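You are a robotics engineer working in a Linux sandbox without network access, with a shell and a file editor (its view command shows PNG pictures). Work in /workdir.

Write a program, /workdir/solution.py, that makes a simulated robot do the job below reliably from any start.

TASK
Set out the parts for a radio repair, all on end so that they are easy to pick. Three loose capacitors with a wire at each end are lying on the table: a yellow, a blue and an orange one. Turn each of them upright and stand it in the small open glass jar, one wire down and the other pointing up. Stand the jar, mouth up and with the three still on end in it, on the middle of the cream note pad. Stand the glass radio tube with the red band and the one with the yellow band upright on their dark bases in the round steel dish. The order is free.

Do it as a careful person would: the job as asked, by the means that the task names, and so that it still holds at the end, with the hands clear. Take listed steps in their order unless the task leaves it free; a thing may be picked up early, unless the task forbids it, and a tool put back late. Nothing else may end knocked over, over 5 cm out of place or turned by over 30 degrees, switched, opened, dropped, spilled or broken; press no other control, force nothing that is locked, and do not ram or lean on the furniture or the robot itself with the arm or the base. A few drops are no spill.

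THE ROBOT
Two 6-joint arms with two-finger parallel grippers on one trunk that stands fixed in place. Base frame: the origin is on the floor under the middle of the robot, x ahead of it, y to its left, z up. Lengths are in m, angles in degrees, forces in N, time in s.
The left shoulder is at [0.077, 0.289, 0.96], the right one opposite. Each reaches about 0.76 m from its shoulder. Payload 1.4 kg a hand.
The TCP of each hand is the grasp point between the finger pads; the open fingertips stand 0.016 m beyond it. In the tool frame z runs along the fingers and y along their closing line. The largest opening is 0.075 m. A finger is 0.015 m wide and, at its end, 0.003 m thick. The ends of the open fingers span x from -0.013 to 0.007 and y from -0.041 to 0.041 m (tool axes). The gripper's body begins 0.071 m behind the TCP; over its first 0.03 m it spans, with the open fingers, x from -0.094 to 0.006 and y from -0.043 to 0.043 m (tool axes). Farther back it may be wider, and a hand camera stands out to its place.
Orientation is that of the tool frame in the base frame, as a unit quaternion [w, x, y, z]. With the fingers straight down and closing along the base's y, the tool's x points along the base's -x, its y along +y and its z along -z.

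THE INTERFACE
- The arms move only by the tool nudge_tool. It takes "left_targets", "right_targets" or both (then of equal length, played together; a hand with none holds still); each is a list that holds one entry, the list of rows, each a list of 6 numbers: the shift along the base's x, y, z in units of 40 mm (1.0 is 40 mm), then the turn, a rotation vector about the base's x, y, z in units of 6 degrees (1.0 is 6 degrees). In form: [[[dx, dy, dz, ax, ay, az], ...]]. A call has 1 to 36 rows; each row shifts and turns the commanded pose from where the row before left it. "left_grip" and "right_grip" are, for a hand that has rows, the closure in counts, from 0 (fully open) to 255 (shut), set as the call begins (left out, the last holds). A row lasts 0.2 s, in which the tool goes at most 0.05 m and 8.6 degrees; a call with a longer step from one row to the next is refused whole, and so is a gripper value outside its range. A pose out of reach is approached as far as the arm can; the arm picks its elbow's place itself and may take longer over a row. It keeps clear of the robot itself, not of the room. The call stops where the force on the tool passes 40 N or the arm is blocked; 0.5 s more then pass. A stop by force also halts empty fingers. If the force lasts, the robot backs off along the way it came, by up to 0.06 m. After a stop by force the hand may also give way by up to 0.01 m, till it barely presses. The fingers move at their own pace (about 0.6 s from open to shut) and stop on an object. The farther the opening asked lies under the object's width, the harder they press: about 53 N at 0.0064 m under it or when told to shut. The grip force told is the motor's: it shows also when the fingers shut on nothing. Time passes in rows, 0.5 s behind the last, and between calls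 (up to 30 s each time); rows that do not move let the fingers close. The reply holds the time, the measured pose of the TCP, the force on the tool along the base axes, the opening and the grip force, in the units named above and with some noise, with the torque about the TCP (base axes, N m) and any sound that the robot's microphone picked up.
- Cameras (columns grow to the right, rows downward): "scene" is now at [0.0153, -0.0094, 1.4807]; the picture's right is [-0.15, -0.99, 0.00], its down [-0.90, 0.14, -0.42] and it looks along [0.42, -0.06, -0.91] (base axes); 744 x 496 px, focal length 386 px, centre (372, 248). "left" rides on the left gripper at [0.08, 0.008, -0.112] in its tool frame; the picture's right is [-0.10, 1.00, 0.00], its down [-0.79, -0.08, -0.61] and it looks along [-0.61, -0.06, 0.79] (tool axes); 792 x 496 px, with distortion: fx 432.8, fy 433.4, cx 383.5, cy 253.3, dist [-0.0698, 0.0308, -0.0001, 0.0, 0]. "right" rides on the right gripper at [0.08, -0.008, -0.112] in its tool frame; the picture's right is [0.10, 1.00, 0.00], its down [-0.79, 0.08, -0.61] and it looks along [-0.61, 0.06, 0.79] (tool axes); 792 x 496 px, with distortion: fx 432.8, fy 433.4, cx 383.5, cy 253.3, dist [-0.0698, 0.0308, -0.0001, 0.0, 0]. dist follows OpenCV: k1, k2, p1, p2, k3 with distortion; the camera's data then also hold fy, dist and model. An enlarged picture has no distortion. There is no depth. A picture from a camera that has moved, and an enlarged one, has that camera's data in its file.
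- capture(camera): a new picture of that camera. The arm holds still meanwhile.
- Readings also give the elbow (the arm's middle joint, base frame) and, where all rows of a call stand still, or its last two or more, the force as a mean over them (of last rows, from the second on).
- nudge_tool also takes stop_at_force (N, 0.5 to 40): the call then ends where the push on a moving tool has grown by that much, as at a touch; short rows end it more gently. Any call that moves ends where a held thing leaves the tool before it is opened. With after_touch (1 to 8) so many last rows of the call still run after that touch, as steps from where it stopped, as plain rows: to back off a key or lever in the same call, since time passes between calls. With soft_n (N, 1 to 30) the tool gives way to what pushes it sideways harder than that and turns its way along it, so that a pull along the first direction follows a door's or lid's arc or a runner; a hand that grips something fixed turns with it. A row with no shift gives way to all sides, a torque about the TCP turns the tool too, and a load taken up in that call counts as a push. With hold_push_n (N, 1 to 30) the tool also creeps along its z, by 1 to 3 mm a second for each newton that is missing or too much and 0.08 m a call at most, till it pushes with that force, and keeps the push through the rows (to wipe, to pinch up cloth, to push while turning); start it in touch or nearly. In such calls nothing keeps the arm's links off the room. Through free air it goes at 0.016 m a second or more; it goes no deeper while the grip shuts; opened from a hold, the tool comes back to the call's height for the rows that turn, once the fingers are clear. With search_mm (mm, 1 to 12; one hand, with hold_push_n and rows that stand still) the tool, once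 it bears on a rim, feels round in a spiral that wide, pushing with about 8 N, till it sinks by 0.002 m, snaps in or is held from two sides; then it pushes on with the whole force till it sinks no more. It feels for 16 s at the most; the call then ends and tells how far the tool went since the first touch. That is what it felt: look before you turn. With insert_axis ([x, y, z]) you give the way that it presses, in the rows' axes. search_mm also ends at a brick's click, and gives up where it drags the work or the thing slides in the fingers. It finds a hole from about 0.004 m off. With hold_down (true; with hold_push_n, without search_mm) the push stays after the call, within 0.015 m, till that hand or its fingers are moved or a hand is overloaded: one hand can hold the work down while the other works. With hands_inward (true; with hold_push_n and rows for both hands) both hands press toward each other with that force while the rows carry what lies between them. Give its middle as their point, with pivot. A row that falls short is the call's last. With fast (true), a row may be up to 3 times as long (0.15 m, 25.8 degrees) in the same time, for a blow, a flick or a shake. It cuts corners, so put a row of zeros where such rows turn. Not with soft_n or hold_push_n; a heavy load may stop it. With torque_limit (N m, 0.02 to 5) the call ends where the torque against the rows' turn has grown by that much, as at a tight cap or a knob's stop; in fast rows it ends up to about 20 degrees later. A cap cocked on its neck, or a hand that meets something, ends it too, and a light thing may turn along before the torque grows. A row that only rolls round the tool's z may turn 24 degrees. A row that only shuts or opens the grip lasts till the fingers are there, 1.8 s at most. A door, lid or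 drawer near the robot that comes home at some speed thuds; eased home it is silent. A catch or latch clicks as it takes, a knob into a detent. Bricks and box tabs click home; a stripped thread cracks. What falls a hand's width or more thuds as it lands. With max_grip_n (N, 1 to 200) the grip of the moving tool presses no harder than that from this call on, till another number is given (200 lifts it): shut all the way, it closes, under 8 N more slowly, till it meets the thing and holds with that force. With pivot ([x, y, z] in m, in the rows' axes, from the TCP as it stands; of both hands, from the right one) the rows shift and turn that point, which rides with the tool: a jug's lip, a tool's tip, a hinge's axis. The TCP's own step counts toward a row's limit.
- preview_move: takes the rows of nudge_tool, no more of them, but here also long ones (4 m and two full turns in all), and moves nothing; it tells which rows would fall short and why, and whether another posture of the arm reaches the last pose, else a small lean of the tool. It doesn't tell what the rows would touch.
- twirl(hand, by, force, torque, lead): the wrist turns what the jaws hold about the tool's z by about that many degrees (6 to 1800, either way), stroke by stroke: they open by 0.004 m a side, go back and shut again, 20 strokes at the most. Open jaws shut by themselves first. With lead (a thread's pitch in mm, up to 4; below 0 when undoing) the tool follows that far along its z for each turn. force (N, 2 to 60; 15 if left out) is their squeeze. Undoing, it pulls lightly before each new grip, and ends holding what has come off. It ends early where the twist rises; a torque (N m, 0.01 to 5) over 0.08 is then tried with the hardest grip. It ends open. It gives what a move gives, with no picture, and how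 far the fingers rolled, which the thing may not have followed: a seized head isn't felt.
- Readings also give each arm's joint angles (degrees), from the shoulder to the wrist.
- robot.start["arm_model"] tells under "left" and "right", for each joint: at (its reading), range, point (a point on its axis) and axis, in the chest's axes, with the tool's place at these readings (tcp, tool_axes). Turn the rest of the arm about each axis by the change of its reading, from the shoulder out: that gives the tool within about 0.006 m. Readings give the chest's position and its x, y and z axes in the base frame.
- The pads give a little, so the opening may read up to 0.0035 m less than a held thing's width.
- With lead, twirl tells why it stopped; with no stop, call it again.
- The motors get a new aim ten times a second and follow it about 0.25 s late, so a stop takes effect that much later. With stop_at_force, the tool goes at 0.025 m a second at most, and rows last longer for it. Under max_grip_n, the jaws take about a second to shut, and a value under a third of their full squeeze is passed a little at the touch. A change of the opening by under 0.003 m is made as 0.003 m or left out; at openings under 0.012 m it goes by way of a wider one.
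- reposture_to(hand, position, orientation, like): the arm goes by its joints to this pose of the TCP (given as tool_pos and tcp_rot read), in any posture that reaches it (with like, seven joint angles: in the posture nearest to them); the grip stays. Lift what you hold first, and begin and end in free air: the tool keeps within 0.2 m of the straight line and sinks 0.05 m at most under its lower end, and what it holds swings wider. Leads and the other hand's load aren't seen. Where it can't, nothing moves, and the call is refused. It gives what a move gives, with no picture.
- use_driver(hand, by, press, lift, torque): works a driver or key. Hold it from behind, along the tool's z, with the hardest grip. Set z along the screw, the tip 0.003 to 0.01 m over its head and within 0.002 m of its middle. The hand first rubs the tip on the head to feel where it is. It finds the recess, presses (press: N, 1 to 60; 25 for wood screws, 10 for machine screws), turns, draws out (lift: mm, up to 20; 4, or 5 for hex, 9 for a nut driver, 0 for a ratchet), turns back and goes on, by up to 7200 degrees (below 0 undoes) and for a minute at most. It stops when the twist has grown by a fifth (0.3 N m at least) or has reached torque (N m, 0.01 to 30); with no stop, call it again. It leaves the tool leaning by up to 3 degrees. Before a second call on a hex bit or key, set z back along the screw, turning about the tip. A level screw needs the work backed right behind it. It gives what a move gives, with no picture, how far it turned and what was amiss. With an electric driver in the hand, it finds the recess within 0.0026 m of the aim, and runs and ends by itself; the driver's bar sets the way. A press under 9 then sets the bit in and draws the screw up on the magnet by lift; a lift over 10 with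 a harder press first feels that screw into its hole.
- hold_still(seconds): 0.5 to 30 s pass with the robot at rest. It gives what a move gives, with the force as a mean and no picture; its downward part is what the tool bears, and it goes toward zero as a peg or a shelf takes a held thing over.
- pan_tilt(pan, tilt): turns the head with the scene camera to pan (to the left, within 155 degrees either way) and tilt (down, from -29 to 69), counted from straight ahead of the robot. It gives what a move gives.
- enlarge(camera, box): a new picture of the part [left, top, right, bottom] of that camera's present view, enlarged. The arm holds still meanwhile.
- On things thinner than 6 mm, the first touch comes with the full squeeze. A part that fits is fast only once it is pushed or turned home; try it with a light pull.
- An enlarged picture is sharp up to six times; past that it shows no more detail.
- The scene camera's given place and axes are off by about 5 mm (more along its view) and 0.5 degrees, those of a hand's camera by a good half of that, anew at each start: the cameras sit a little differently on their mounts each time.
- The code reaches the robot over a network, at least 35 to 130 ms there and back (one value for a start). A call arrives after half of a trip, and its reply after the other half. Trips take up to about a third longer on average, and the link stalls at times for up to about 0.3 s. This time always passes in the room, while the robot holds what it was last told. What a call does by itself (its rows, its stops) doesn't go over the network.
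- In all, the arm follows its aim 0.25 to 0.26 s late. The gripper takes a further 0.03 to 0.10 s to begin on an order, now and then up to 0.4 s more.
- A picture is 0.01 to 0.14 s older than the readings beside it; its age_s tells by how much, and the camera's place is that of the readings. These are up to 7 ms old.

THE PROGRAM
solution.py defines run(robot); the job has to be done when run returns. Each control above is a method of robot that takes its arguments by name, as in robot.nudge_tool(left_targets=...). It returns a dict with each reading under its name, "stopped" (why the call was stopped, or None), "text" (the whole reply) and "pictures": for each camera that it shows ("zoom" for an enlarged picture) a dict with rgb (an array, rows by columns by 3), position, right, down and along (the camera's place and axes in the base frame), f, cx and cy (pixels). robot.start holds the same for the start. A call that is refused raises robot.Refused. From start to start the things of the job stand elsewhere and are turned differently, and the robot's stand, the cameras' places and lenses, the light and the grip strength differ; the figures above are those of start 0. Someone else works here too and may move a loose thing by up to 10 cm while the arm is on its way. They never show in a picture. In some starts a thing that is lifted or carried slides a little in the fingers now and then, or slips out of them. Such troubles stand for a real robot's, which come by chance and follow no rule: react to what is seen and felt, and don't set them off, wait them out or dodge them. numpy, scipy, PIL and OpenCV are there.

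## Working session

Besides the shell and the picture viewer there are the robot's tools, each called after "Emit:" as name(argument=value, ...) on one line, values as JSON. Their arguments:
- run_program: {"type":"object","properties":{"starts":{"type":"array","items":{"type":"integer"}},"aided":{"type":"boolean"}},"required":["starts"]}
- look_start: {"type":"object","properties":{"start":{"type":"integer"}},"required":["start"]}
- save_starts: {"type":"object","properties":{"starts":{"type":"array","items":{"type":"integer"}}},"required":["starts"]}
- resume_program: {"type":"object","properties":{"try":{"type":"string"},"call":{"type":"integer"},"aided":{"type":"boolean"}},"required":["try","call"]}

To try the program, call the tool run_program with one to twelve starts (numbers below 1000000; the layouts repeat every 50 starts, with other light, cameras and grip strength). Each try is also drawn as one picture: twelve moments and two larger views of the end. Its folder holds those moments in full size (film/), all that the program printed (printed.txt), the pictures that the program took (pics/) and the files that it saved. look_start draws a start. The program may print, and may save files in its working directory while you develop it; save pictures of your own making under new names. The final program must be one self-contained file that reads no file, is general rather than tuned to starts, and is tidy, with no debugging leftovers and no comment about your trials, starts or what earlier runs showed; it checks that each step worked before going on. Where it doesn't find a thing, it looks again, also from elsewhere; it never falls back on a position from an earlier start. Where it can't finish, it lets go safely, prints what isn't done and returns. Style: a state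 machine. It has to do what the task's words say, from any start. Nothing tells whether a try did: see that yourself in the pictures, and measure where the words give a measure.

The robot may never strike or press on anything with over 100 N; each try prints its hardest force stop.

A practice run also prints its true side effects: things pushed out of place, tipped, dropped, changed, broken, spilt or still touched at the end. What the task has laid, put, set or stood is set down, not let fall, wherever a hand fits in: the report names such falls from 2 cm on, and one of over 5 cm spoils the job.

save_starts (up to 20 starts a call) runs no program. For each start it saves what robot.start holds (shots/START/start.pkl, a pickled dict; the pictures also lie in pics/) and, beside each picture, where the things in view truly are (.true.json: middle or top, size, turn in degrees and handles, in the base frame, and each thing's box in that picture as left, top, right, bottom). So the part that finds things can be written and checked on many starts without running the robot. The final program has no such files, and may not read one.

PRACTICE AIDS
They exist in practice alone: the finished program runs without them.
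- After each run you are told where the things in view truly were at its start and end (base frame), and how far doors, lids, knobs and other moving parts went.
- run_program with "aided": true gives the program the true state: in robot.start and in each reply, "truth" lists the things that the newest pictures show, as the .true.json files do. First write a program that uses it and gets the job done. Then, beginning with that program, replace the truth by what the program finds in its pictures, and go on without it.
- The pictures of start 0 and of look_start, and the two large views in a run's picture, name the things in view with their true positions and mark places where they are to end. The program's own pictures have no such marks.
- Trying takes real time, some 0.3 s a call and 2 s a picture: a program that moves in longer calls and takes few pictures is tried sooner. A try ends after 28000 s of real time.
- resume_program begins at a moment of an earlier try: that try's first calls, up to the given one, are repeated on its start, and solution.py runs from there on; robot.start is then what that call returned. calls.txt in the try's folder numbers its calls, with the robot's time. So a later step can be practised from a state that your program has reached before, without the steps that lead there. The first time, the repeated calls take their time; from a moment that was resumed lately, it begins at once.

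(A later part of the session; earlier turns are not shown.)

```bash
cd /workdir && ls && wc -l src/*.py && cat dev/mode.txt && cat dev/stub.py && cat dev/lib.py && cat dev/ed.py && cat dev/hooks.py
```

```text
chk1.py
dev
lay_a.png
lay_b.png
pics
runs
shots
solution.py
src
start0
tools_layout.py
v.png
v1.png
  218 src/a_geometry.py
  148 src/b_shapes.py
  149 src/c_views.py
  302 src/d_world.py
  200 src/e_survey.py
  120 src/f_arm.py
  163 src/g_bench.py
  391 src/h_plan.py
  357 src/i_job.py
 2048 total
tube jar
exec(open('/workdir/dev/lib.py').read())
exec(open('/workdir/dev/hooks.py').read())
import glob,pickle,sys,time
for f in sorted(glob.glob('/workdir/src/*.py')): exec(compile(open(f).read(),f,'exec'))
np.set_printoptions(suppress=True,linewidth=200,precision=1)
TN={'blue capacitor':'electrolytic capacitor','orange capacitor':'dipped film capacitor','yellow capacitor':'polyester capacitor','jar':'small glass jar',
'tube with the red band':'six-volt radio tube','tube with the yellow band':'four-volt radio tube','note pad':'stock list pad','dish':'steel parts dish'}
def true_pose(th,T):
    t=T[TN[th.name]]; c=np.array(t['centre']); a=np.radians(t['yaw'])
    if th.kind=='capacitor': return Pose(np.r_[c[:2],TABLE+th.width/2],axes_along(level(a),UP))
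    return Pose(np.r_[c[:2],TABLE],turn(UP*a))
def tool_read(r,h): return Pose(np.array(r[h+'_tool_pos']),Rotation.from_quat(np.roll(r[h+'_tcp_rot'],-1)).as_matrix())
def cam_of(p): return pose_from(p['position'],p['right'],p['down'],p['along'])
def draw(sg,things,scale=1):
    im=np.clip(sg.view.rgb*215,0,255).astype(np.uint8)[...,::-1].copy(); im=cv2.resize(im,None,fx=scale,fy=scale,interpolation=cv2.INTER_CUBIC)
    for th in things:
        if th is not None and (th.frame is None or (th.holder and th.holder!=sg.view.side)): continue
        if th is None and not sg.view.side: continue
        for m in sg.marks(th,sg._placed(th)[0]):
            o,f=sg.view.offsets(m,np.zeros(2),3)
            for u,ok in zip(m.pixels,f): cv2.circle(im,tuple(np.round(((u+.5)*scale-.5)*8).astype(int)),8,(0,200,0) if ok else (255,0,255),-1,cv2.LINE_AA,3)
    return im
def sub(f,a,b,c=1):
    f='/workdir/'+f if '/' in f else [g for g in __import__('glob').glob('/workdir/src/*.py') if g.split('/')[-1].startswith(f)][0]
    s=open(f).read(); assert a in s,(f,a); open(f,'w').write(s.replace(a,b,c))
# debug wrapper: logs states, looks and errors against the truth (aided runs)
import os,traceback
class Spy:
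    def __init__(s,r): s.r=r; s.start=r.start; s.Refused=r.Refused; s.T={}; s.n=0; s.t=0; s.fresh=set(); s.note(r.start); s.log=[]; s.tm={}
    def note(s,rep):
        if rep.get('truth'):
            s.T.update({t['name']:t for t in rep['truth']}); s.fresh={t['name'] for t in rep['truth']}
        s.t=rep.get('t',s.t)
    def __getattr__(s,name):
        f=getattr(s.r,name)
        def g(**k):
            s.n+=1; t0=time.time(); rep=f(**k); s.tm[name]=s.tm.get(name,0)+time.time()-t0; s.note(rep)
            if rep.get('stopped'): print('   STOP call',s.n,rep['stopped'][:80],rep['left_width'],rep['right_width'])
            for line in rep.get('text','').split('\n'):
                if 'sound' in line.lower() or 'heard' in line.lower(): print('   call',s.n,line[:200])
            s.last=rep
            s.log.append((s.n,name,{a:b for a,b in k.items()},{a:b for a,b in rep.items() if a not in('pictures','text')}))
            return rep
        return g
CENTRE={'tube with the red band':.042,'tube with the yellow band':.047,'jar':.026,'note pad':.002,'dish':.021}
def short(t): return 'fing' if t is None else {'capacitor':'c','tube':'t'}.get(t.kind,'')+(t.colour[0].upper() if t.kind in('capacitor','tube') else t.kind)
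def err_of(job,th,sg=None):
    spy=job.robot
    if th is None or th.frame is None or TN[th.name] not in spy.fresh: return ''
    t=spy.T[TN[th.name]]; p=job.world.pose(th)
    if th.holder: p=(sg.tool if sg is not None and sg.view.side else job.arms[th.holder].pose)@p
    e=(p.apply(UP*CENTRE.get(th.name,0))-t['centre'])*1e3
    return '(%.1f %.1f %.1f'%tuple(e)+(' tilt %.0f/%s'%(np.degrees(np.arccos(abs(p.axis[2]))),t.get('tilt')) if th.holder or job.bench.in_jar(th) else '')+')'
_print=print
def print(*a,**k):
    with open('log.txt','a') as f: _print(*a,file=f)
    if str(a[0]).startswith(('Setback','END','Not','   STOP')): _print(*a)
def report(spy):
    T=spy.T; c=lambda n: np.array(T[TN[n]]['centre'])*1e3
    try:
        o='END jar-pad %s'%(c('jar')-c('note pad'))+' caps '+' '.join('%s/%s'%(c(k+' capacitor')-c('jar')+[0,0,26],T[TN[k+' capacitor']]['tilt']) for k in('orange','blue','yellow'))
        o+=' tubes '+' '.join('%s/%s'%(c('tube with the %s band'%k)-c('dish'),T[TN['tube with the %s band'%k]]['tilt']) for k in('red','yellow')); print(o.replace('.',''))
    except KeyError: pass
def run(robot):
    spy=Spy(robot); job=Job(spy); os.makedirs('ov',exist_ok=True); t0=time.time(); views=[]
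    om=Sighting.match
    def match(sg,things):
        f,m=om(sg,things)
        cv2.imwrite('ov/%03d_%s.jpg'%(spy.n,sg.view.side or 'head'),draw(sg,things or job.bench.things))
        if sg.view.side:
            focus=[job.thing]+([job.placing.base] if job.placing and job.placing.base else []) if job.thing else []
            print('   %d look %s found %s%s%s %s'%(spy.n,sg.view.side[0],','.join(short(t) for t in f),' MISSED '+','.join(short(t) for t in m) if m else '',' surprise %.0f'%sg.surprise if sg.surprise>15 else '',' '.join(short(t)+err_of(job,t,sg) for t in focus)))
        return f,m
    Sighting.match=match
    osv=Bench.survey
    def survey(b,*a,**k):
        ch=osv(b,*a,**k); print('   %d survey changed %s lost %s'%(spy.n,[short(t) for t in ch],[short(t) for t in b.things if t.frame is None]),' '.join(short(t)+err_of(job,t) for t in ch if t.frame is not None)); return ch
    Bench.survey=survey
    ofl=Arm.feel_to
    def feel(a,pose,*k):
        r=ofl(a,pose,*k); print('     feel',spy.n,(a.pose.p-pose.p)*1e3); return r
    Arm.feel_to=feel
    otd=Arm.touch_down
    def touch(a,pose,**k):
        otd(a,pose,**k); print('     touch',spy.n,(a.pose.p-pose.p)*1e3)
    Arm.touch_down=touch
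    ohv=Bench.hand_view
    def hv(b,arm,wanted=()):
        sg=ohv(b,arm,wanted)
        if sys._getframe(1).f_code.co_name=='look_into_jar':
            v=sg.view; os.makedirs('st',exist_ok=True)
            pickle.dump(dict(x=b.world.x,P=b.world.P,last=b.world.last_q,things=[(t.frame,t.holder) for t in b.things],pic=spy.last['pictures'][arm.side],white=white_of(b.samples[arm.side]),side=v.side,width=v.width,q=v.posture.q,play=v.posture.play,T=spy.T,start={k:(x if k!='pictures' else {c:{a:y for a,y in p.items() if a!='rgb'} for c,p in x.items()}) for k,x in spy.start.items()}),open('st/%03d.pkl'%spy.n,'wb'))
        return sg
    Bench.hand_view=hv
    opp=job.plan_placing
    def pp():
        opp(); P=job.placing; print('     plan',P.base and P.base.name,'h%.0f az%.0f rise%.0f s%.1f'%(heading_of(P.tool.axis)/DEG,heading_of(P.way)/DEG,P.rise*1e3,P.score))
    job.plan_placing=pp
    job.MOST_SETBACKS=9
    kinds=open('/workdir/dev/mode.txt').read().split(); rng=np.random.default_rng(int(abs(sum(spy.start['left_joint angles']))*1000))
    victims=[rng.choice([t for t in job.bench.things if t.kind==k]) for k in kinds]
    otr=job.travel
    def travel(arm,goal,step=FAST,high=False):
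        th=job.thing
        if th in victims and th.holder and sys._getframe(1).f_code.co_name=='carry':
            victims.remove(th); path=job.planner.path(arm,goal,high); part=rng.uniform(.15,.8)
            arm.follow(path[:max(1,int(part*len(path)))],step)
            if th.kind!='capacitor':
                held=arm.pose@job.bench.pose(th); tw=turn(level(rng.uniform(0,6.28))*rng.uniform(25,35)*DEG)
                with suppress(Setback): arm.line_to(Pose(arm.pose.p,tw@arm.pose.R),step)
            print('Not a fault: test lets go of',th.name,'at',(arm.pose@job.bench.pose(th)).p*1e3,'call',spy.n)
            arm.open_to(min(OPEN,th.width+.022)); raise Setback('test drop')
        return otr(arm,goal,step,high)
    job.travel=travel
    for name in STATES:
        def wrapd(fn,name=name):
            def g(*a):
                if name not in('survey',): print('%d t=%.0f %s'%(spy.n,spy.t,name),*(([short(job.thing),job.grasp.side,'direct' if job.direct else 'DETOUR','h%.0f t%.0f l%.0f'%(job.grasp.heading/DEG,job.grasp.tilt/DEG,job.grasp.lean/DEG)] if name=='approach' else ['w %.1f'%(job.arm.width*1e3)] if name=='carry' else [])))
                return fn(*a)
            return g
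        if hasattr(job,name): setattr(job,name,wrapd(getattr(job,name)))
    try: job.run()
    except Exception: traceback.print_exc(file=sys.stdout)
    report(spy)
    print('END calls',spy.n,'t',spy.t,'real %.0f'%(time.time()-t0),{k:round(v) for k,v in spy.tm.items()})
    pickle.dump(spy.log,open('calls.pkl','wb'))
STATES=['prepare','survey','calibrate','choose','approach','take','carry','set_down','insert','release','recover','finish','search','withdraw','look_anew','put_back','ease_past_rim']
STATES.remove('choose')
```

```bash
cd /workdir && cat src/a*.py src/b*.py src/c*.py
```

```text
"""Sets out the parts for a radio repair.

Two radio tubes are stood in the steel dish, the glass jar is stood on the middle of the note
pad, and three capacitors are turned upright and stood in the jar.

The program is a state machine (see Job). The head camera surveys the bench, the hand cameras
refine what it found, and one Kalman filter (see World) estimates both the places of the things
and the errors of the arms and cameras. After each thing the bench is surveyed anew, and the
next step is chosen from what is seen there.
"""
import itertools
from contextlib import suppress
from dataclasses import dataclass, replace
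from functools import cached_property

import cv2
import numpy as np
from scipy.linalg import block_diag
from scipy.spatial import ConvexHull, cKDTree
from scipy.spatial.transform import Rotation

MM = 0.001
DEG = np.pi / 180
UP = np.array([0.0, 0.0, 1.0])
TABLE = 0.76
SIDES = {"left": 1, "right": -1}


class Setback(Exception):
    """A step did not work; the job goes on from a new look at the bench."""


# ---------------------------------------------------------------- geometry

def turn(vector):
    return cv2.Rodrigues(np.asarray(vector, float))[0]


def turn_vector(matrix):
    return Rotation.from_matrix(matrix).as_rotvec()


def unit(vector):
    return vector / (np.linalg.norm(vector, axis=-1, keepdims=True) + 1e-12)


def level(heading):
    """The level unit vector with this heading."""
    return np.array([np.cos(heading), np.sin(heading), 0.0])


def heading_of(vector):
    return np.arctan2(vector[1], vector[0])


def wrap(angle):
    return (angle + np.pi) % (2 * np.pi) - np.pi


def angle_between(a, b):
    return np.arccos(np.clip(unit(a) @ unit(b), -1, 1))


def flat_distance(a, b):
    return np.linalg.norm((a - b)[..., :2], axis=-1)


def axes_along(z, towards=(1.0, 0.3, 0.2)):
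    """Axes whose third one is z and whose first one faces `towards`."""
    z = unit(np.asarray(z, float))
    y = unit(np.cross(z, towards))
    return np.column_stack([np.cross(y, z), y, z])


def hand_axes(heading, tilt=0.0, lean=0.0):
    """Tool axes: fingers down, tilted to point along the heading, then leant to its left."""
    return turn(UP * heading) @ turn([lean, 0, 0]) @ turn([0, -tilt, 0]) @ np.diag([-1.0, 1.0, -1.0])


@dataclass(frozen=True)
class Pose:
    p: np.ndarray
    R: np.ndarray

    def __matmul__(self, other):
        return Pose(self.p + self.R @ other.p, self.R @ other.R)

    def inverse(self):
        return Pose(-self.R.T @ self.p, self.R.T)

    def apply(self, points):
        return np.asarray(points) @ self.R.T + self.p

    def shifted(self, shift):
        return Pose(self.p + shift, self.R)

    def line_to(self, other, step=10 * MM, step_angle=3 * DEG):
        """Evenly spaced poses on the straight way to the other pose, this one left out."""
        way, twist = other.p - self.p, turn_vector(other.R @ self.R.T)
        count = int(max(np.linalg.norm(way) / step, np.linalg.norm(twist) / step_angle)) + 1
        return [Pose(self.p + way * t, turn(twist * t) @ self.R) for t in np.arange(1, count + 1) / count]

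    @property
    def axis(self):
        return self.R[:, 2]


def pose_from(position, *axes):
    return Pose(np.array(position, float), Rotation.from_matrix(np.column_stack(axes)).as_matrix())


class Convex:
    """A convex solid."""

    def __init__(self, points):
        self.points = points
        planes = np.unique(ConvexHull(points).equations.round(7), axis=0)
        self.normals, self.offsets = planes[:, :3], planes[:, 3]

    def distance(self, points):
        """A lower bound of the distance to each point; below zero inside."""
        return (points @ self.normals.T + self.offsets).max(axis=-1)

    def hides(self, eye, points, margin=0.0):
        """Whether the solid lies between the eye and each point."""
        start = self.normals @ eye + self.offsets - margin
        rate = (points - eye) @ self.normals.T + 1e-12
        crossing = -start / rate
        enter = np.where(rate < 0, crossing, 0.0).max(axis=1)
        leave = np.where(rate > 0, crossing, 1.0).min(axis=1)
        return np.maximum(enter, 0.0) < np.minimum(leave, 1.0)


def rings(profile, count=24):
    """Points on a body of revolution about z, from its (height, radius) pairs."""
    angle = np.arange(count) * 2 * np.pi / count
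    return np.vstack([np.column_stack([r * np.cos(angle), r * np.sin(angle), np.full(count, z)])
                      for z, r in profile])


def box(xs, ys, zs):
    return np.array(list(itertools.product(xs, ys, zs)), float)


# ---------------------------------------------------------------- the arms

class Chain:
    """Kinematics of an arm: base yaw, three pitch joints, wrist yaw and roll."""

    MARGIN = 4 * DEG
    LEAST_BEND = 17 * DEG
    HAND_BALLS = MM * np.array([(-8, 0, -17, 34), (-40, 0, -75, 59), (-61, 0, -187, 46), (83, 0, -122, 18)])
    BODY_BOXES = MM * np.array([(0, 168, 434, 865, 5), (300, 59, 0, 968, 75)])

    def __init__(self, model, chest):
        self.moving = [i for i, (low, high) in enumerate(model["range"]) if low < high]
        self.at = np.radians(model["at"])[self.moving]
        self.limits = np.radians(model["range"])[self.moving]
        self.points = chest.apply(np.array(model["point"])[self.moving])
        self.axes = unit(np.array(model["axis"])[self.moving] @ chest.R.T)
        self.tool = chest @ pose_from(model["tcp"], *model["tool_axes"])

        base, shoulder, elbow, wrist, yaw_point, roll_point = self.points
        centre = roll_point + self.axes[5] * ((yaw_point - roll_point) @ self.axes[5])
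        self.centre_in_tool = self.tool.inverse().apply(centre)
        self.shoulder = np.array([flat_distance(shoulder, base), shoulder[2]])
        self.links = [np.linalg.norm(b - a) for a, b in ((shoulder, elbow), (elbow, wrist), (wrist, centre))]
        self.signs = np.ones(6)
        self.zero = self._angles(self.tool)
        nudged = self._angles(self.forward(self.at + DEG)[0])
        self.signs = np.sign(wrap(nudged - self.zero))

    def forward(self, q):
        """The tool's pose, the joints' places and the Jacobian."""
        link, axes, points = Pose(np.zeros(3), np.eye(3)), [], []
        for point, axis, angle in zip(self.points, self.axes, q - self.at):
            axes.append(link.R @ axis)
            points.append(link.apply(point))
            rotation = turn(axis * angle)
            link = link @ Pose(point - rotation @ point, rotation)
        tool, axes, points = link @ self.tool, np.array(axes), np.array(points)
        return tool, points, np.vstack([np.cross(axes, tool.p - points).T, axes.T])

    def _angles(self, pose):
        upper, fore, hand = self.links
        centre = pose.apply(self.centre_in_tool) - self.points[0] * [1, 1, 0]
        heading = heading_of(centre)
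        x, _, z = (turn(-UP * heading) @ pose.R).T
        pitch = np.arctan2(z[0], -z[2])
        out = np.hypot(centre[0], centre[1]) - hand * np.sin(pitch) - self.shoulder[0]
        up = centre[2] + hand * np.cos(pitch) - self.shoulder[1]
        cosine = (out ** 2 + up ** 2 - upper ** 2 - fore ** 2) / (2 * upper * fore)
        if abs(cosine) > np.cos(self.LEAST_BEND / 2):
            return None
        bend = np.arccos(cosine)
        rise = np.arctan2(up, out) + np.arctan2(fore * np.sin(bend), upper + fore * np.cos(bend))
        normal = np.array([-np.cos(pitch), 0, -np.sin(pitch)])
        roll = np.arctan2(np.cross(normal, x) @ z, normal @ x)
        return np.array([heading, rise, bend, pitch - rise + bend, np.arcsin(z[1]), roll])

    def inverse(self, pose):
        """The joint angles for a pose, limits aside, or None where it is too far."""
        angles = self._angles(pose)
        return None if angles is None else self.at + self.signs * wrap(angles - self.zero)

    def body_gap(self, q):
        """How far the hand is from the robot's stand and from the arms' bases."""
        x, y, z = self.forward(q)[0].apply(self.HAND_BALLS[:, :3]).T
        gaps = [np.linalg.norm(np.maximum([x - front, abs(abs(y) - middle) - half_width, z - top], 0), axis=0) - skin
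                for middle, front, half_width, top, skin in self.BODY_BOXES]
        return (np.array(gaps) - self.HAND_BALLS[:, 3]).min()

    def room(self, q):
        """How far, as an angle, a posture is from a limit, the stretched elbow or the robot's body."""
        bend = self.zero[2] + self.signs[2] * (q[2] - self.at[2])
        to_limits = np.minimum(q - self.limits[:, 0], self.limits[:, 1] - q).min()
        room = min(to_limits - self.MARGIN, bend - self.LEAST_BEND)
        return room if room < -self.MARGIN else min(room, self.body_gap(q) * DEG / (2 * MM))


# ---------------------------------------------------------------- shapes

OPEN = 75 * MM
FINGER = MM * np.array([
    (6.5, 0, 16), (-6.5, 0, 16), (6.5, 3.5, 16), (-6.5, 3.5, 16), (-66, 0, -44), (-94, 0, -60),
    (-94, 24, -62), (6.5, 0, -65), (6.5, 24, -62)])
FINGERTIP = MM * np.array([
    (6, 0.8, 16), (-5, 0.8, 16.3), (6, 3, 15.2), (-27.6, 0.8, -8), (6, 7.6, -10)])
FINGER_SOLID = Convex(FINGER)
HAND_SOLIDS = [
    Convex(MM * box((-94, 6), (-55, 55), (-95, -63))),
    Convex(MM * box((-94, -12), (-32, 32), (-145, -95))),
    Convex(MM * box((-105, 15), (-55, 55), (-215, -135))),
    Convex(MM * np.vstack([box((68, 98), (-23, 23), (-137, -107)), box((-15,), (-20, 20), (-137, -112))])),
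]


def on_finger(points, side, width):
    """Takes points of one finger's frame to the tool frame."""
    return (points + [0, width / 2, 0]) * [1, side, 1]


def from_finger(points, side, width):
    return points * [1, side, 1] - [0, width / 2, 0]


@dataclass(frozen=True, eq=False)
class Feature:
    """What a picture shows of a thing: the outline of a convex part, a thin line or a rim."""
    style: str
    colour: str
    contrast: float
    points: np.ndarray
    width: float = 0.0
    doubt: float = 0.3 * MM
    behind: tuple = ()
    telling: bool = True


@dataclass(eq=False)
class Thing:
    """One of the things of the job. Its z axis is its axis of symmetry."""
    name: str
    kind: str
    colour: str
    features: list
    profile: np.ndarray
    frame: np.ndarray = None
    holder: str = None

    @property
    def width(self):
        return 2 * self.profile[:, 1].max()

    @cached_property
    def sections(self):
        """The profile's (height, radius) pairs, a few millimetres apart."""
        steps = np.r_[0, np.cumsum(np.linalg.norm(np.diff(self.profile, axis=0), axis=1))]
        spots = np.union1d(steps, np.arange(0, steps[-1], 3 * MM + self.width / 20))
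        return np.column_stack([np.interp(spots, steps, column) for column in self.profile.T])

    @cached_property
    def surface(self):
        if self.kind == "pad":
            return box(np.linspace(-0.5, 0.5, 16), np.linspace(-0.5, 0.5, 12), (1,)) * PAD_SIZE
        return np.vstack([rings([(z, r)], 1 + int(r / (0.8 * MM))) for z, r in self.sections])

    @cached_property
    def body(self):
        return Convex(rings(self.profile[self.profile[:, 1] > 0], 12))

    def hides(self, eye, points):
        """Whether it lies between the eye and each point, both given in its frame."""
        if self.kind in ("jar", "pad"):
            return np.zeros(len(points), bool)
        hidden = self.body.hides(eye, points)
        if self.kind == "dish" and eye[2] > DISH_RIM[0]:
            at_rim = eye + (points - eye) * (eye[2] - DISH_RIM[0]) / np.maximum(eye[2] - points[:, 2:], MM)
            hidden &= np.maximum(flat_distance(at_rim, 0), flat_distance(points, 0)) > DISH_RIM[1]
        return hidden

    def distance(self, points):
        """How far each point, given in the thing's frame, is from it; below zero inside."""
        along = np.abs(points[:, 2:] - self.sections[:, 0])
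        across = np.hypot(points[:, :1], points[:, 1:2]) - self.sections[:, 1]
        return np.where(along < 2 * MM, across, np.hypot(along, np.maximum(across, 0))).min(axis=1)


def circle(height, radius):
    points = rings([(height, radius)], 48)
    return np.vstack([points, points[:1]])


WIRE_END = 46.5 * MM
JAR_HEIGHT, JAR_NECK, JAR_FLOOR = 52 * MM, 18 * MM, 4 * MM
JAR_RING = (41 * MM, 21.5 * MM)
PAD_SIZE = MM * np.array([127, 90, 4])
BAND_HEIGHT = 32 * MM
DISH_RIM = (41 * MM, 73 * MM)
DISH_FLOOR = (14 * MM, 63 * MM)


def capacitor(colour, half_profile):
    half = MM * np.array(half_profile, float)
    body = np.vstack([half[::-1] * [-1, 1], half])
    wires = [Feature("line", "grey", 0.12, np.outer([half[-1, 0] + 4 * MM, WIRE_END - MM], end * UP),
                     width=MM, doubt=0.2 * MM, behind=(Convex(rings(body, 12)),), telling=False)
             for end in (-1, 1)]
    profile = np.vstack([(-WIRE_END, 0), (body[0, 0], 0), body, (body[-1, 0], 0), (WIRE_END, 0)])
    return Thing(f"{colour} capacitor", "capacitor", colour,
                 [Feature("outline", colour, 0.35, rings(body))] + wires, profile)


def tube(colour, height):
    base = MM * np.array([(0, 13.2), (18, 13.2), (19, 15.2), (24.5, 15.2)])
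    band = MM * np.array([(26.5, 16), (37.5, 16.2)])
    bulb = MM * np.array([(38.5, 16.5), (52, 16), (height - 26, 11), (height - 15, 11), (height - 8, 4)])
    cap = MM * np.array([(height - 7.5, 3.65), (height, 3.65)])

    def solid(*parts):
        return Convex(rings(np.vstack(parts), 12))

    features = [
        Feature("outline", "dark", 0.25, rings(base), doubt=0.5 * MM, behind=(solid(band, bulb),)),
        Feature("outline", colour, 0.3, rings(band), doubt=MM, behind=(solid(bulb), solid(base))),
        Feature("outline", "yellow", 0.35, rings(cap), behind=(solid(bulb),)),
    ]
    return Thing(f"tube with the {colour} band", "tube", colour, features, np.vstack([base, band, bulb, cap]))


def things_of_the_job():
    jar_profile = MM * np.array([(0, 22), (4, 24.5), (32, 24.5), (42, 23), (44, 20.5), (52, 20.5)])
    jar_ring = Feature("line", "olive", 0.04, circle(*JAR_RING), width=3.5 * MM)
    pad_edge = Feature("outline", "cream", 0.05, box((-0.5, 0.5), (-0.5, 0.5), (0, 1)) * PAD_SIZE)
    dish_profile = MM * np.array([(14, 63), (42, 71), (42, 75), (0, 67)])
    dish_rim = Feature("rim", "grey", 0.15, circle(*DISH_RIM), doubt=1.5 * MM)
    return [
        capacitor("blue", [(14, 6), (15, 5)]),
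        capacitor("orange", [(10, 7), (13.5, 6.1), (16, 3.6), (17, 1)]),
        capacitor("yellow", [(11.5, 5), (13, 4), (13.5, 2.5)]),
        Thing("jar", "jar", "olive", [jar_ring], jar_profile),
        tube("red", 85),
        tube("yellow", 95),
        Thing("note pad", "pad", "cream", [pad_edge], np.array([(0, 0), (PAD_SIZE[2], 0)])),
        Thing("dish", "dish", "grey", [dish_rim], dish_profile),
    ]


# ---------------------------------------------------------------- pictures

HUES = {"blue": (215, 30), "orange": (21, 15), "red": (5, 15), "yellow": (48, 19)}


@dataclass
class Marks:
    """Points along a feature, with their pixels and the normals of the feature there."""
    feature: Feature
    points: np.ndarray
    pixels: np.ndarray
    normals: np.ndarray
    scale: float
    share: float


def share_of(traced):
    """How much of a thing's telling features is in sight; each counts up to 1."""
    return sum(marks.share for marks in traced if marks.feature.telling)


def camera_of(picture):
    return pose_from(picture["position"], picture["right"], picture["down"], picture["along"])


class View:
    """A picture, balanced so that the bench is white, and its camera as the robot tells it."""

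    def __init__(self, picture, white):
        self.camera = camera_of(picture)
        self.focal = np.array([picture["f"], picture.get("fy") or picture["f"]])
        self.centre = np.array([picture["cx"], picture["cy"]]) - 0.5
        self.radial = np.zeros(2) if picture.get("dist") is None else np.array(picture["dist"][:2])
        rgb = cv2.GaussianBlur(picture["rgb"].astype(np.float32), (0, 0), 0.7)
        self.rgb = np.minimum(rgb / white, 255 / white.max()).astype(np.float32)
        self.rgb /= np.percentile(self.rgb[::4, ::4, 1], 80)
        self.size = np.array(rgb.shape[1::-1])
        self.fields = {}
        self.side = self.posture = self.width = None

    def field(self, colour):
        """How much of a colour each pixel has."""
        if colour not in self.fields:
            red, green, blue = cv2.split(self.rgb)
            if colour in HUES:
                hue, saturation, value = cv2.split(cv2.cvtColor(self.rgb, cv2.COLOR_RGB2HSV))
                off = ((hue - HUES[colour][0] + 180) % 360 - 180) / HUES[colour][1]
                amount = np.exp(-off ** 4) * saturation * value / (value + 0.15)
            elif colour == "olive":
                amount = np.minimum(green - blue, 0.25 * (green - blue) + 3 * (green - red))
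                amount = np.clip(cv2.GaussianBlur(amount, (0, 0), 0.8), -0.02, 0.2)
            elif colour == "cream":
                amount = np.clip((red + green - 2 * blue) / (red + green + 0.3), -0.02, 0.11)
            elif colour == "dark":
                amount = 1 - np.minimum(red / 2 + green / 2, 0.7)
            else:
                amount = green
            self.fields[colour] = amount.astype(np.float32)
        return self.fields[colour]

    def project(self, local):
        """The pixels of points given in the camera's frame; far off for those not ahead."""
        ahead = local[..., 2:] > np.maximum(0.02, 0.6 * np.hypot(local[..., :1], local[..., 1:2]))
        flat = np.where(ahead, local[..., :2] / np.maximum(local[..., 2:], 0.02), 3.0)
        square = (flat ** 2).sum(axis=-1, keepdims=True)
        return self.centre + self.focal * flat * (1 + square * (self.radial[0] + square * self.radial[1]))

    def contains(self, pixels, border=3):
        return ((pixels > border) & (pixels < self.size - 1 - border)).all(axis=-1)

    def sample(self, colour, pixels):
        return cv2.remap(self.field(colour), pixels.astype(np.float32), None, cv2.INTER_LINEAR,
                         borderMode=cv2.BORDER_REPLICATE)

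    def trace(self, feature, pose, hidden):
        """The visible marks of a feature whose thing has this pose in the camera's frame."""
        local = pose.apply(feature.points)
        corners = self.project(local)
        order = np.arange(len(corners))
        if feature.style == "outline":
            if corners.max() > 1.5 * self.size[0]:
                return None
            order = cv2.convexHull(corners.astype(np.float32), returnPoints=False).ravel()
            order = np.append(order, order[0])
        sides = np.diff(corners[order], axis=0)
        lengths = np.r_[0, np.cumsum(np.linalg.norm(sides, axis=1))]
        count = int(np.clip(lengths[-1] / 5, 6, 48))
        if feature.style != "outline":
            lengths = order
        spots = (np.arange(count) + 0.5) / count * lengths[-1]
        points = np.column_stack([np.interp(spots, lengths, column) for column in feature.points[order].T])
        normals = unit(sides[np.maximum(np.searchsorted(lengths, spots) - 1, 0)][:, ::-1] * [1, -1])
        pixels = self.project(pose.apply(points))
        seen = self.contains(pixels) & ~hidden(points)
        for solid in feature.behind:
            seen &= ~solid.hides(pose.inverse().p, points)
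        if seen.sum() < 3:
            return None
        return Marks(feature, points[seen], pixels[seen], normals[seen],
                     self.focal[0] / local[:, 2].mean(), seen.mean())

    def response(self, marks, shifts, slack):
        """How well the picture fits each mark at each shift; 1 is a clear fit."""
        feature = marks.feature
        at = marks.pixels[:, None] + shifts
        across = marks.normals[:, None] * (slack + 0.6 * feature.width * marks.scale)
        inner, outer = self.sample(feature.colour, at - across), self.sample(feature.colour, at + across)
        if feature.style == "outline":
            fit = inner - outer
        elif feature.style == "rim":
            fit = np.abs(inner - outer)
        else:
            core = marks.normals[:, None] * 0.25 * feature.width * marks.scale
            fit = (self.sample(feature.colour, at - core) + self.sample(feature.colour, at + core)
                   - inner - outer) / 2
            if feature.colour == "grey":
                fit = np.abs(fit)
            fit = fit - np.abs(inner - outer) / 4
        return fit / feature.contrast * self.contains(at)

    def offsets(self, marks, shift, reach):
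        """How far along its normal each mark truly lies, and whether it was found."""
        steps = np.arange(-reach, reach + 0.1, 0.25)
        fit = self.response(marks, shift + steps[:, None] * marks.normals[:, None], 1.3)
        best = (fit * (1 - 0.4 * (steps / reach) ** 2)).argmax(axis=1)
        rows = np.arange(len(best))
        peak = fit[rows, best]
        top = np.maximum(fit - 0.7 * peak[:, None], 0) * (np.abs(steps - steps[best, None]) < 3)
        found = (peak > 0.5) & (best > 0) & (best < len(steps) - 1)
        return top @ steps / (top.sum(axis=1) + 1e-9) + marks.normals @ shift, found


def stitched(left, right):
    """One picture from two enlargements that lie side by side, at the exposure of the darker."""
    ratio = np.median(left["rgb"][:, -3:].mean(axis=(1, 2)) / (right["rgb"][:, :3].mean(axis=(1, 2)) + 1e-3))
    parts = [left["rgb"] * min(1.0, 1 / ratio), right["rgb"] * min(1.0, ratio)]
    return {**left, "rgb": np.hstack(parts)}


def white_of(pictures):
    """A camera's colour cast, from the bright and plain pixels of its pictures."""
    pixels = np.vstack([cv2.blur(picture["rgb"], (3, 3))[::4, ::4].reshape(-1, 3) for picture in pictures])
    pixels = pixels[pixels.max(axis=1) < 248].astype(float)
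    bright = pixels[pixels[:, 1] >= np.percentile(pixels[:, 1], 75)]
    casts = bright / bright[:, 1:2]
    near = np.abs(casts - np.median(casts, axis=0)).max(axis=1) < 0.03
    return casts[near].mean(axis=0)
```

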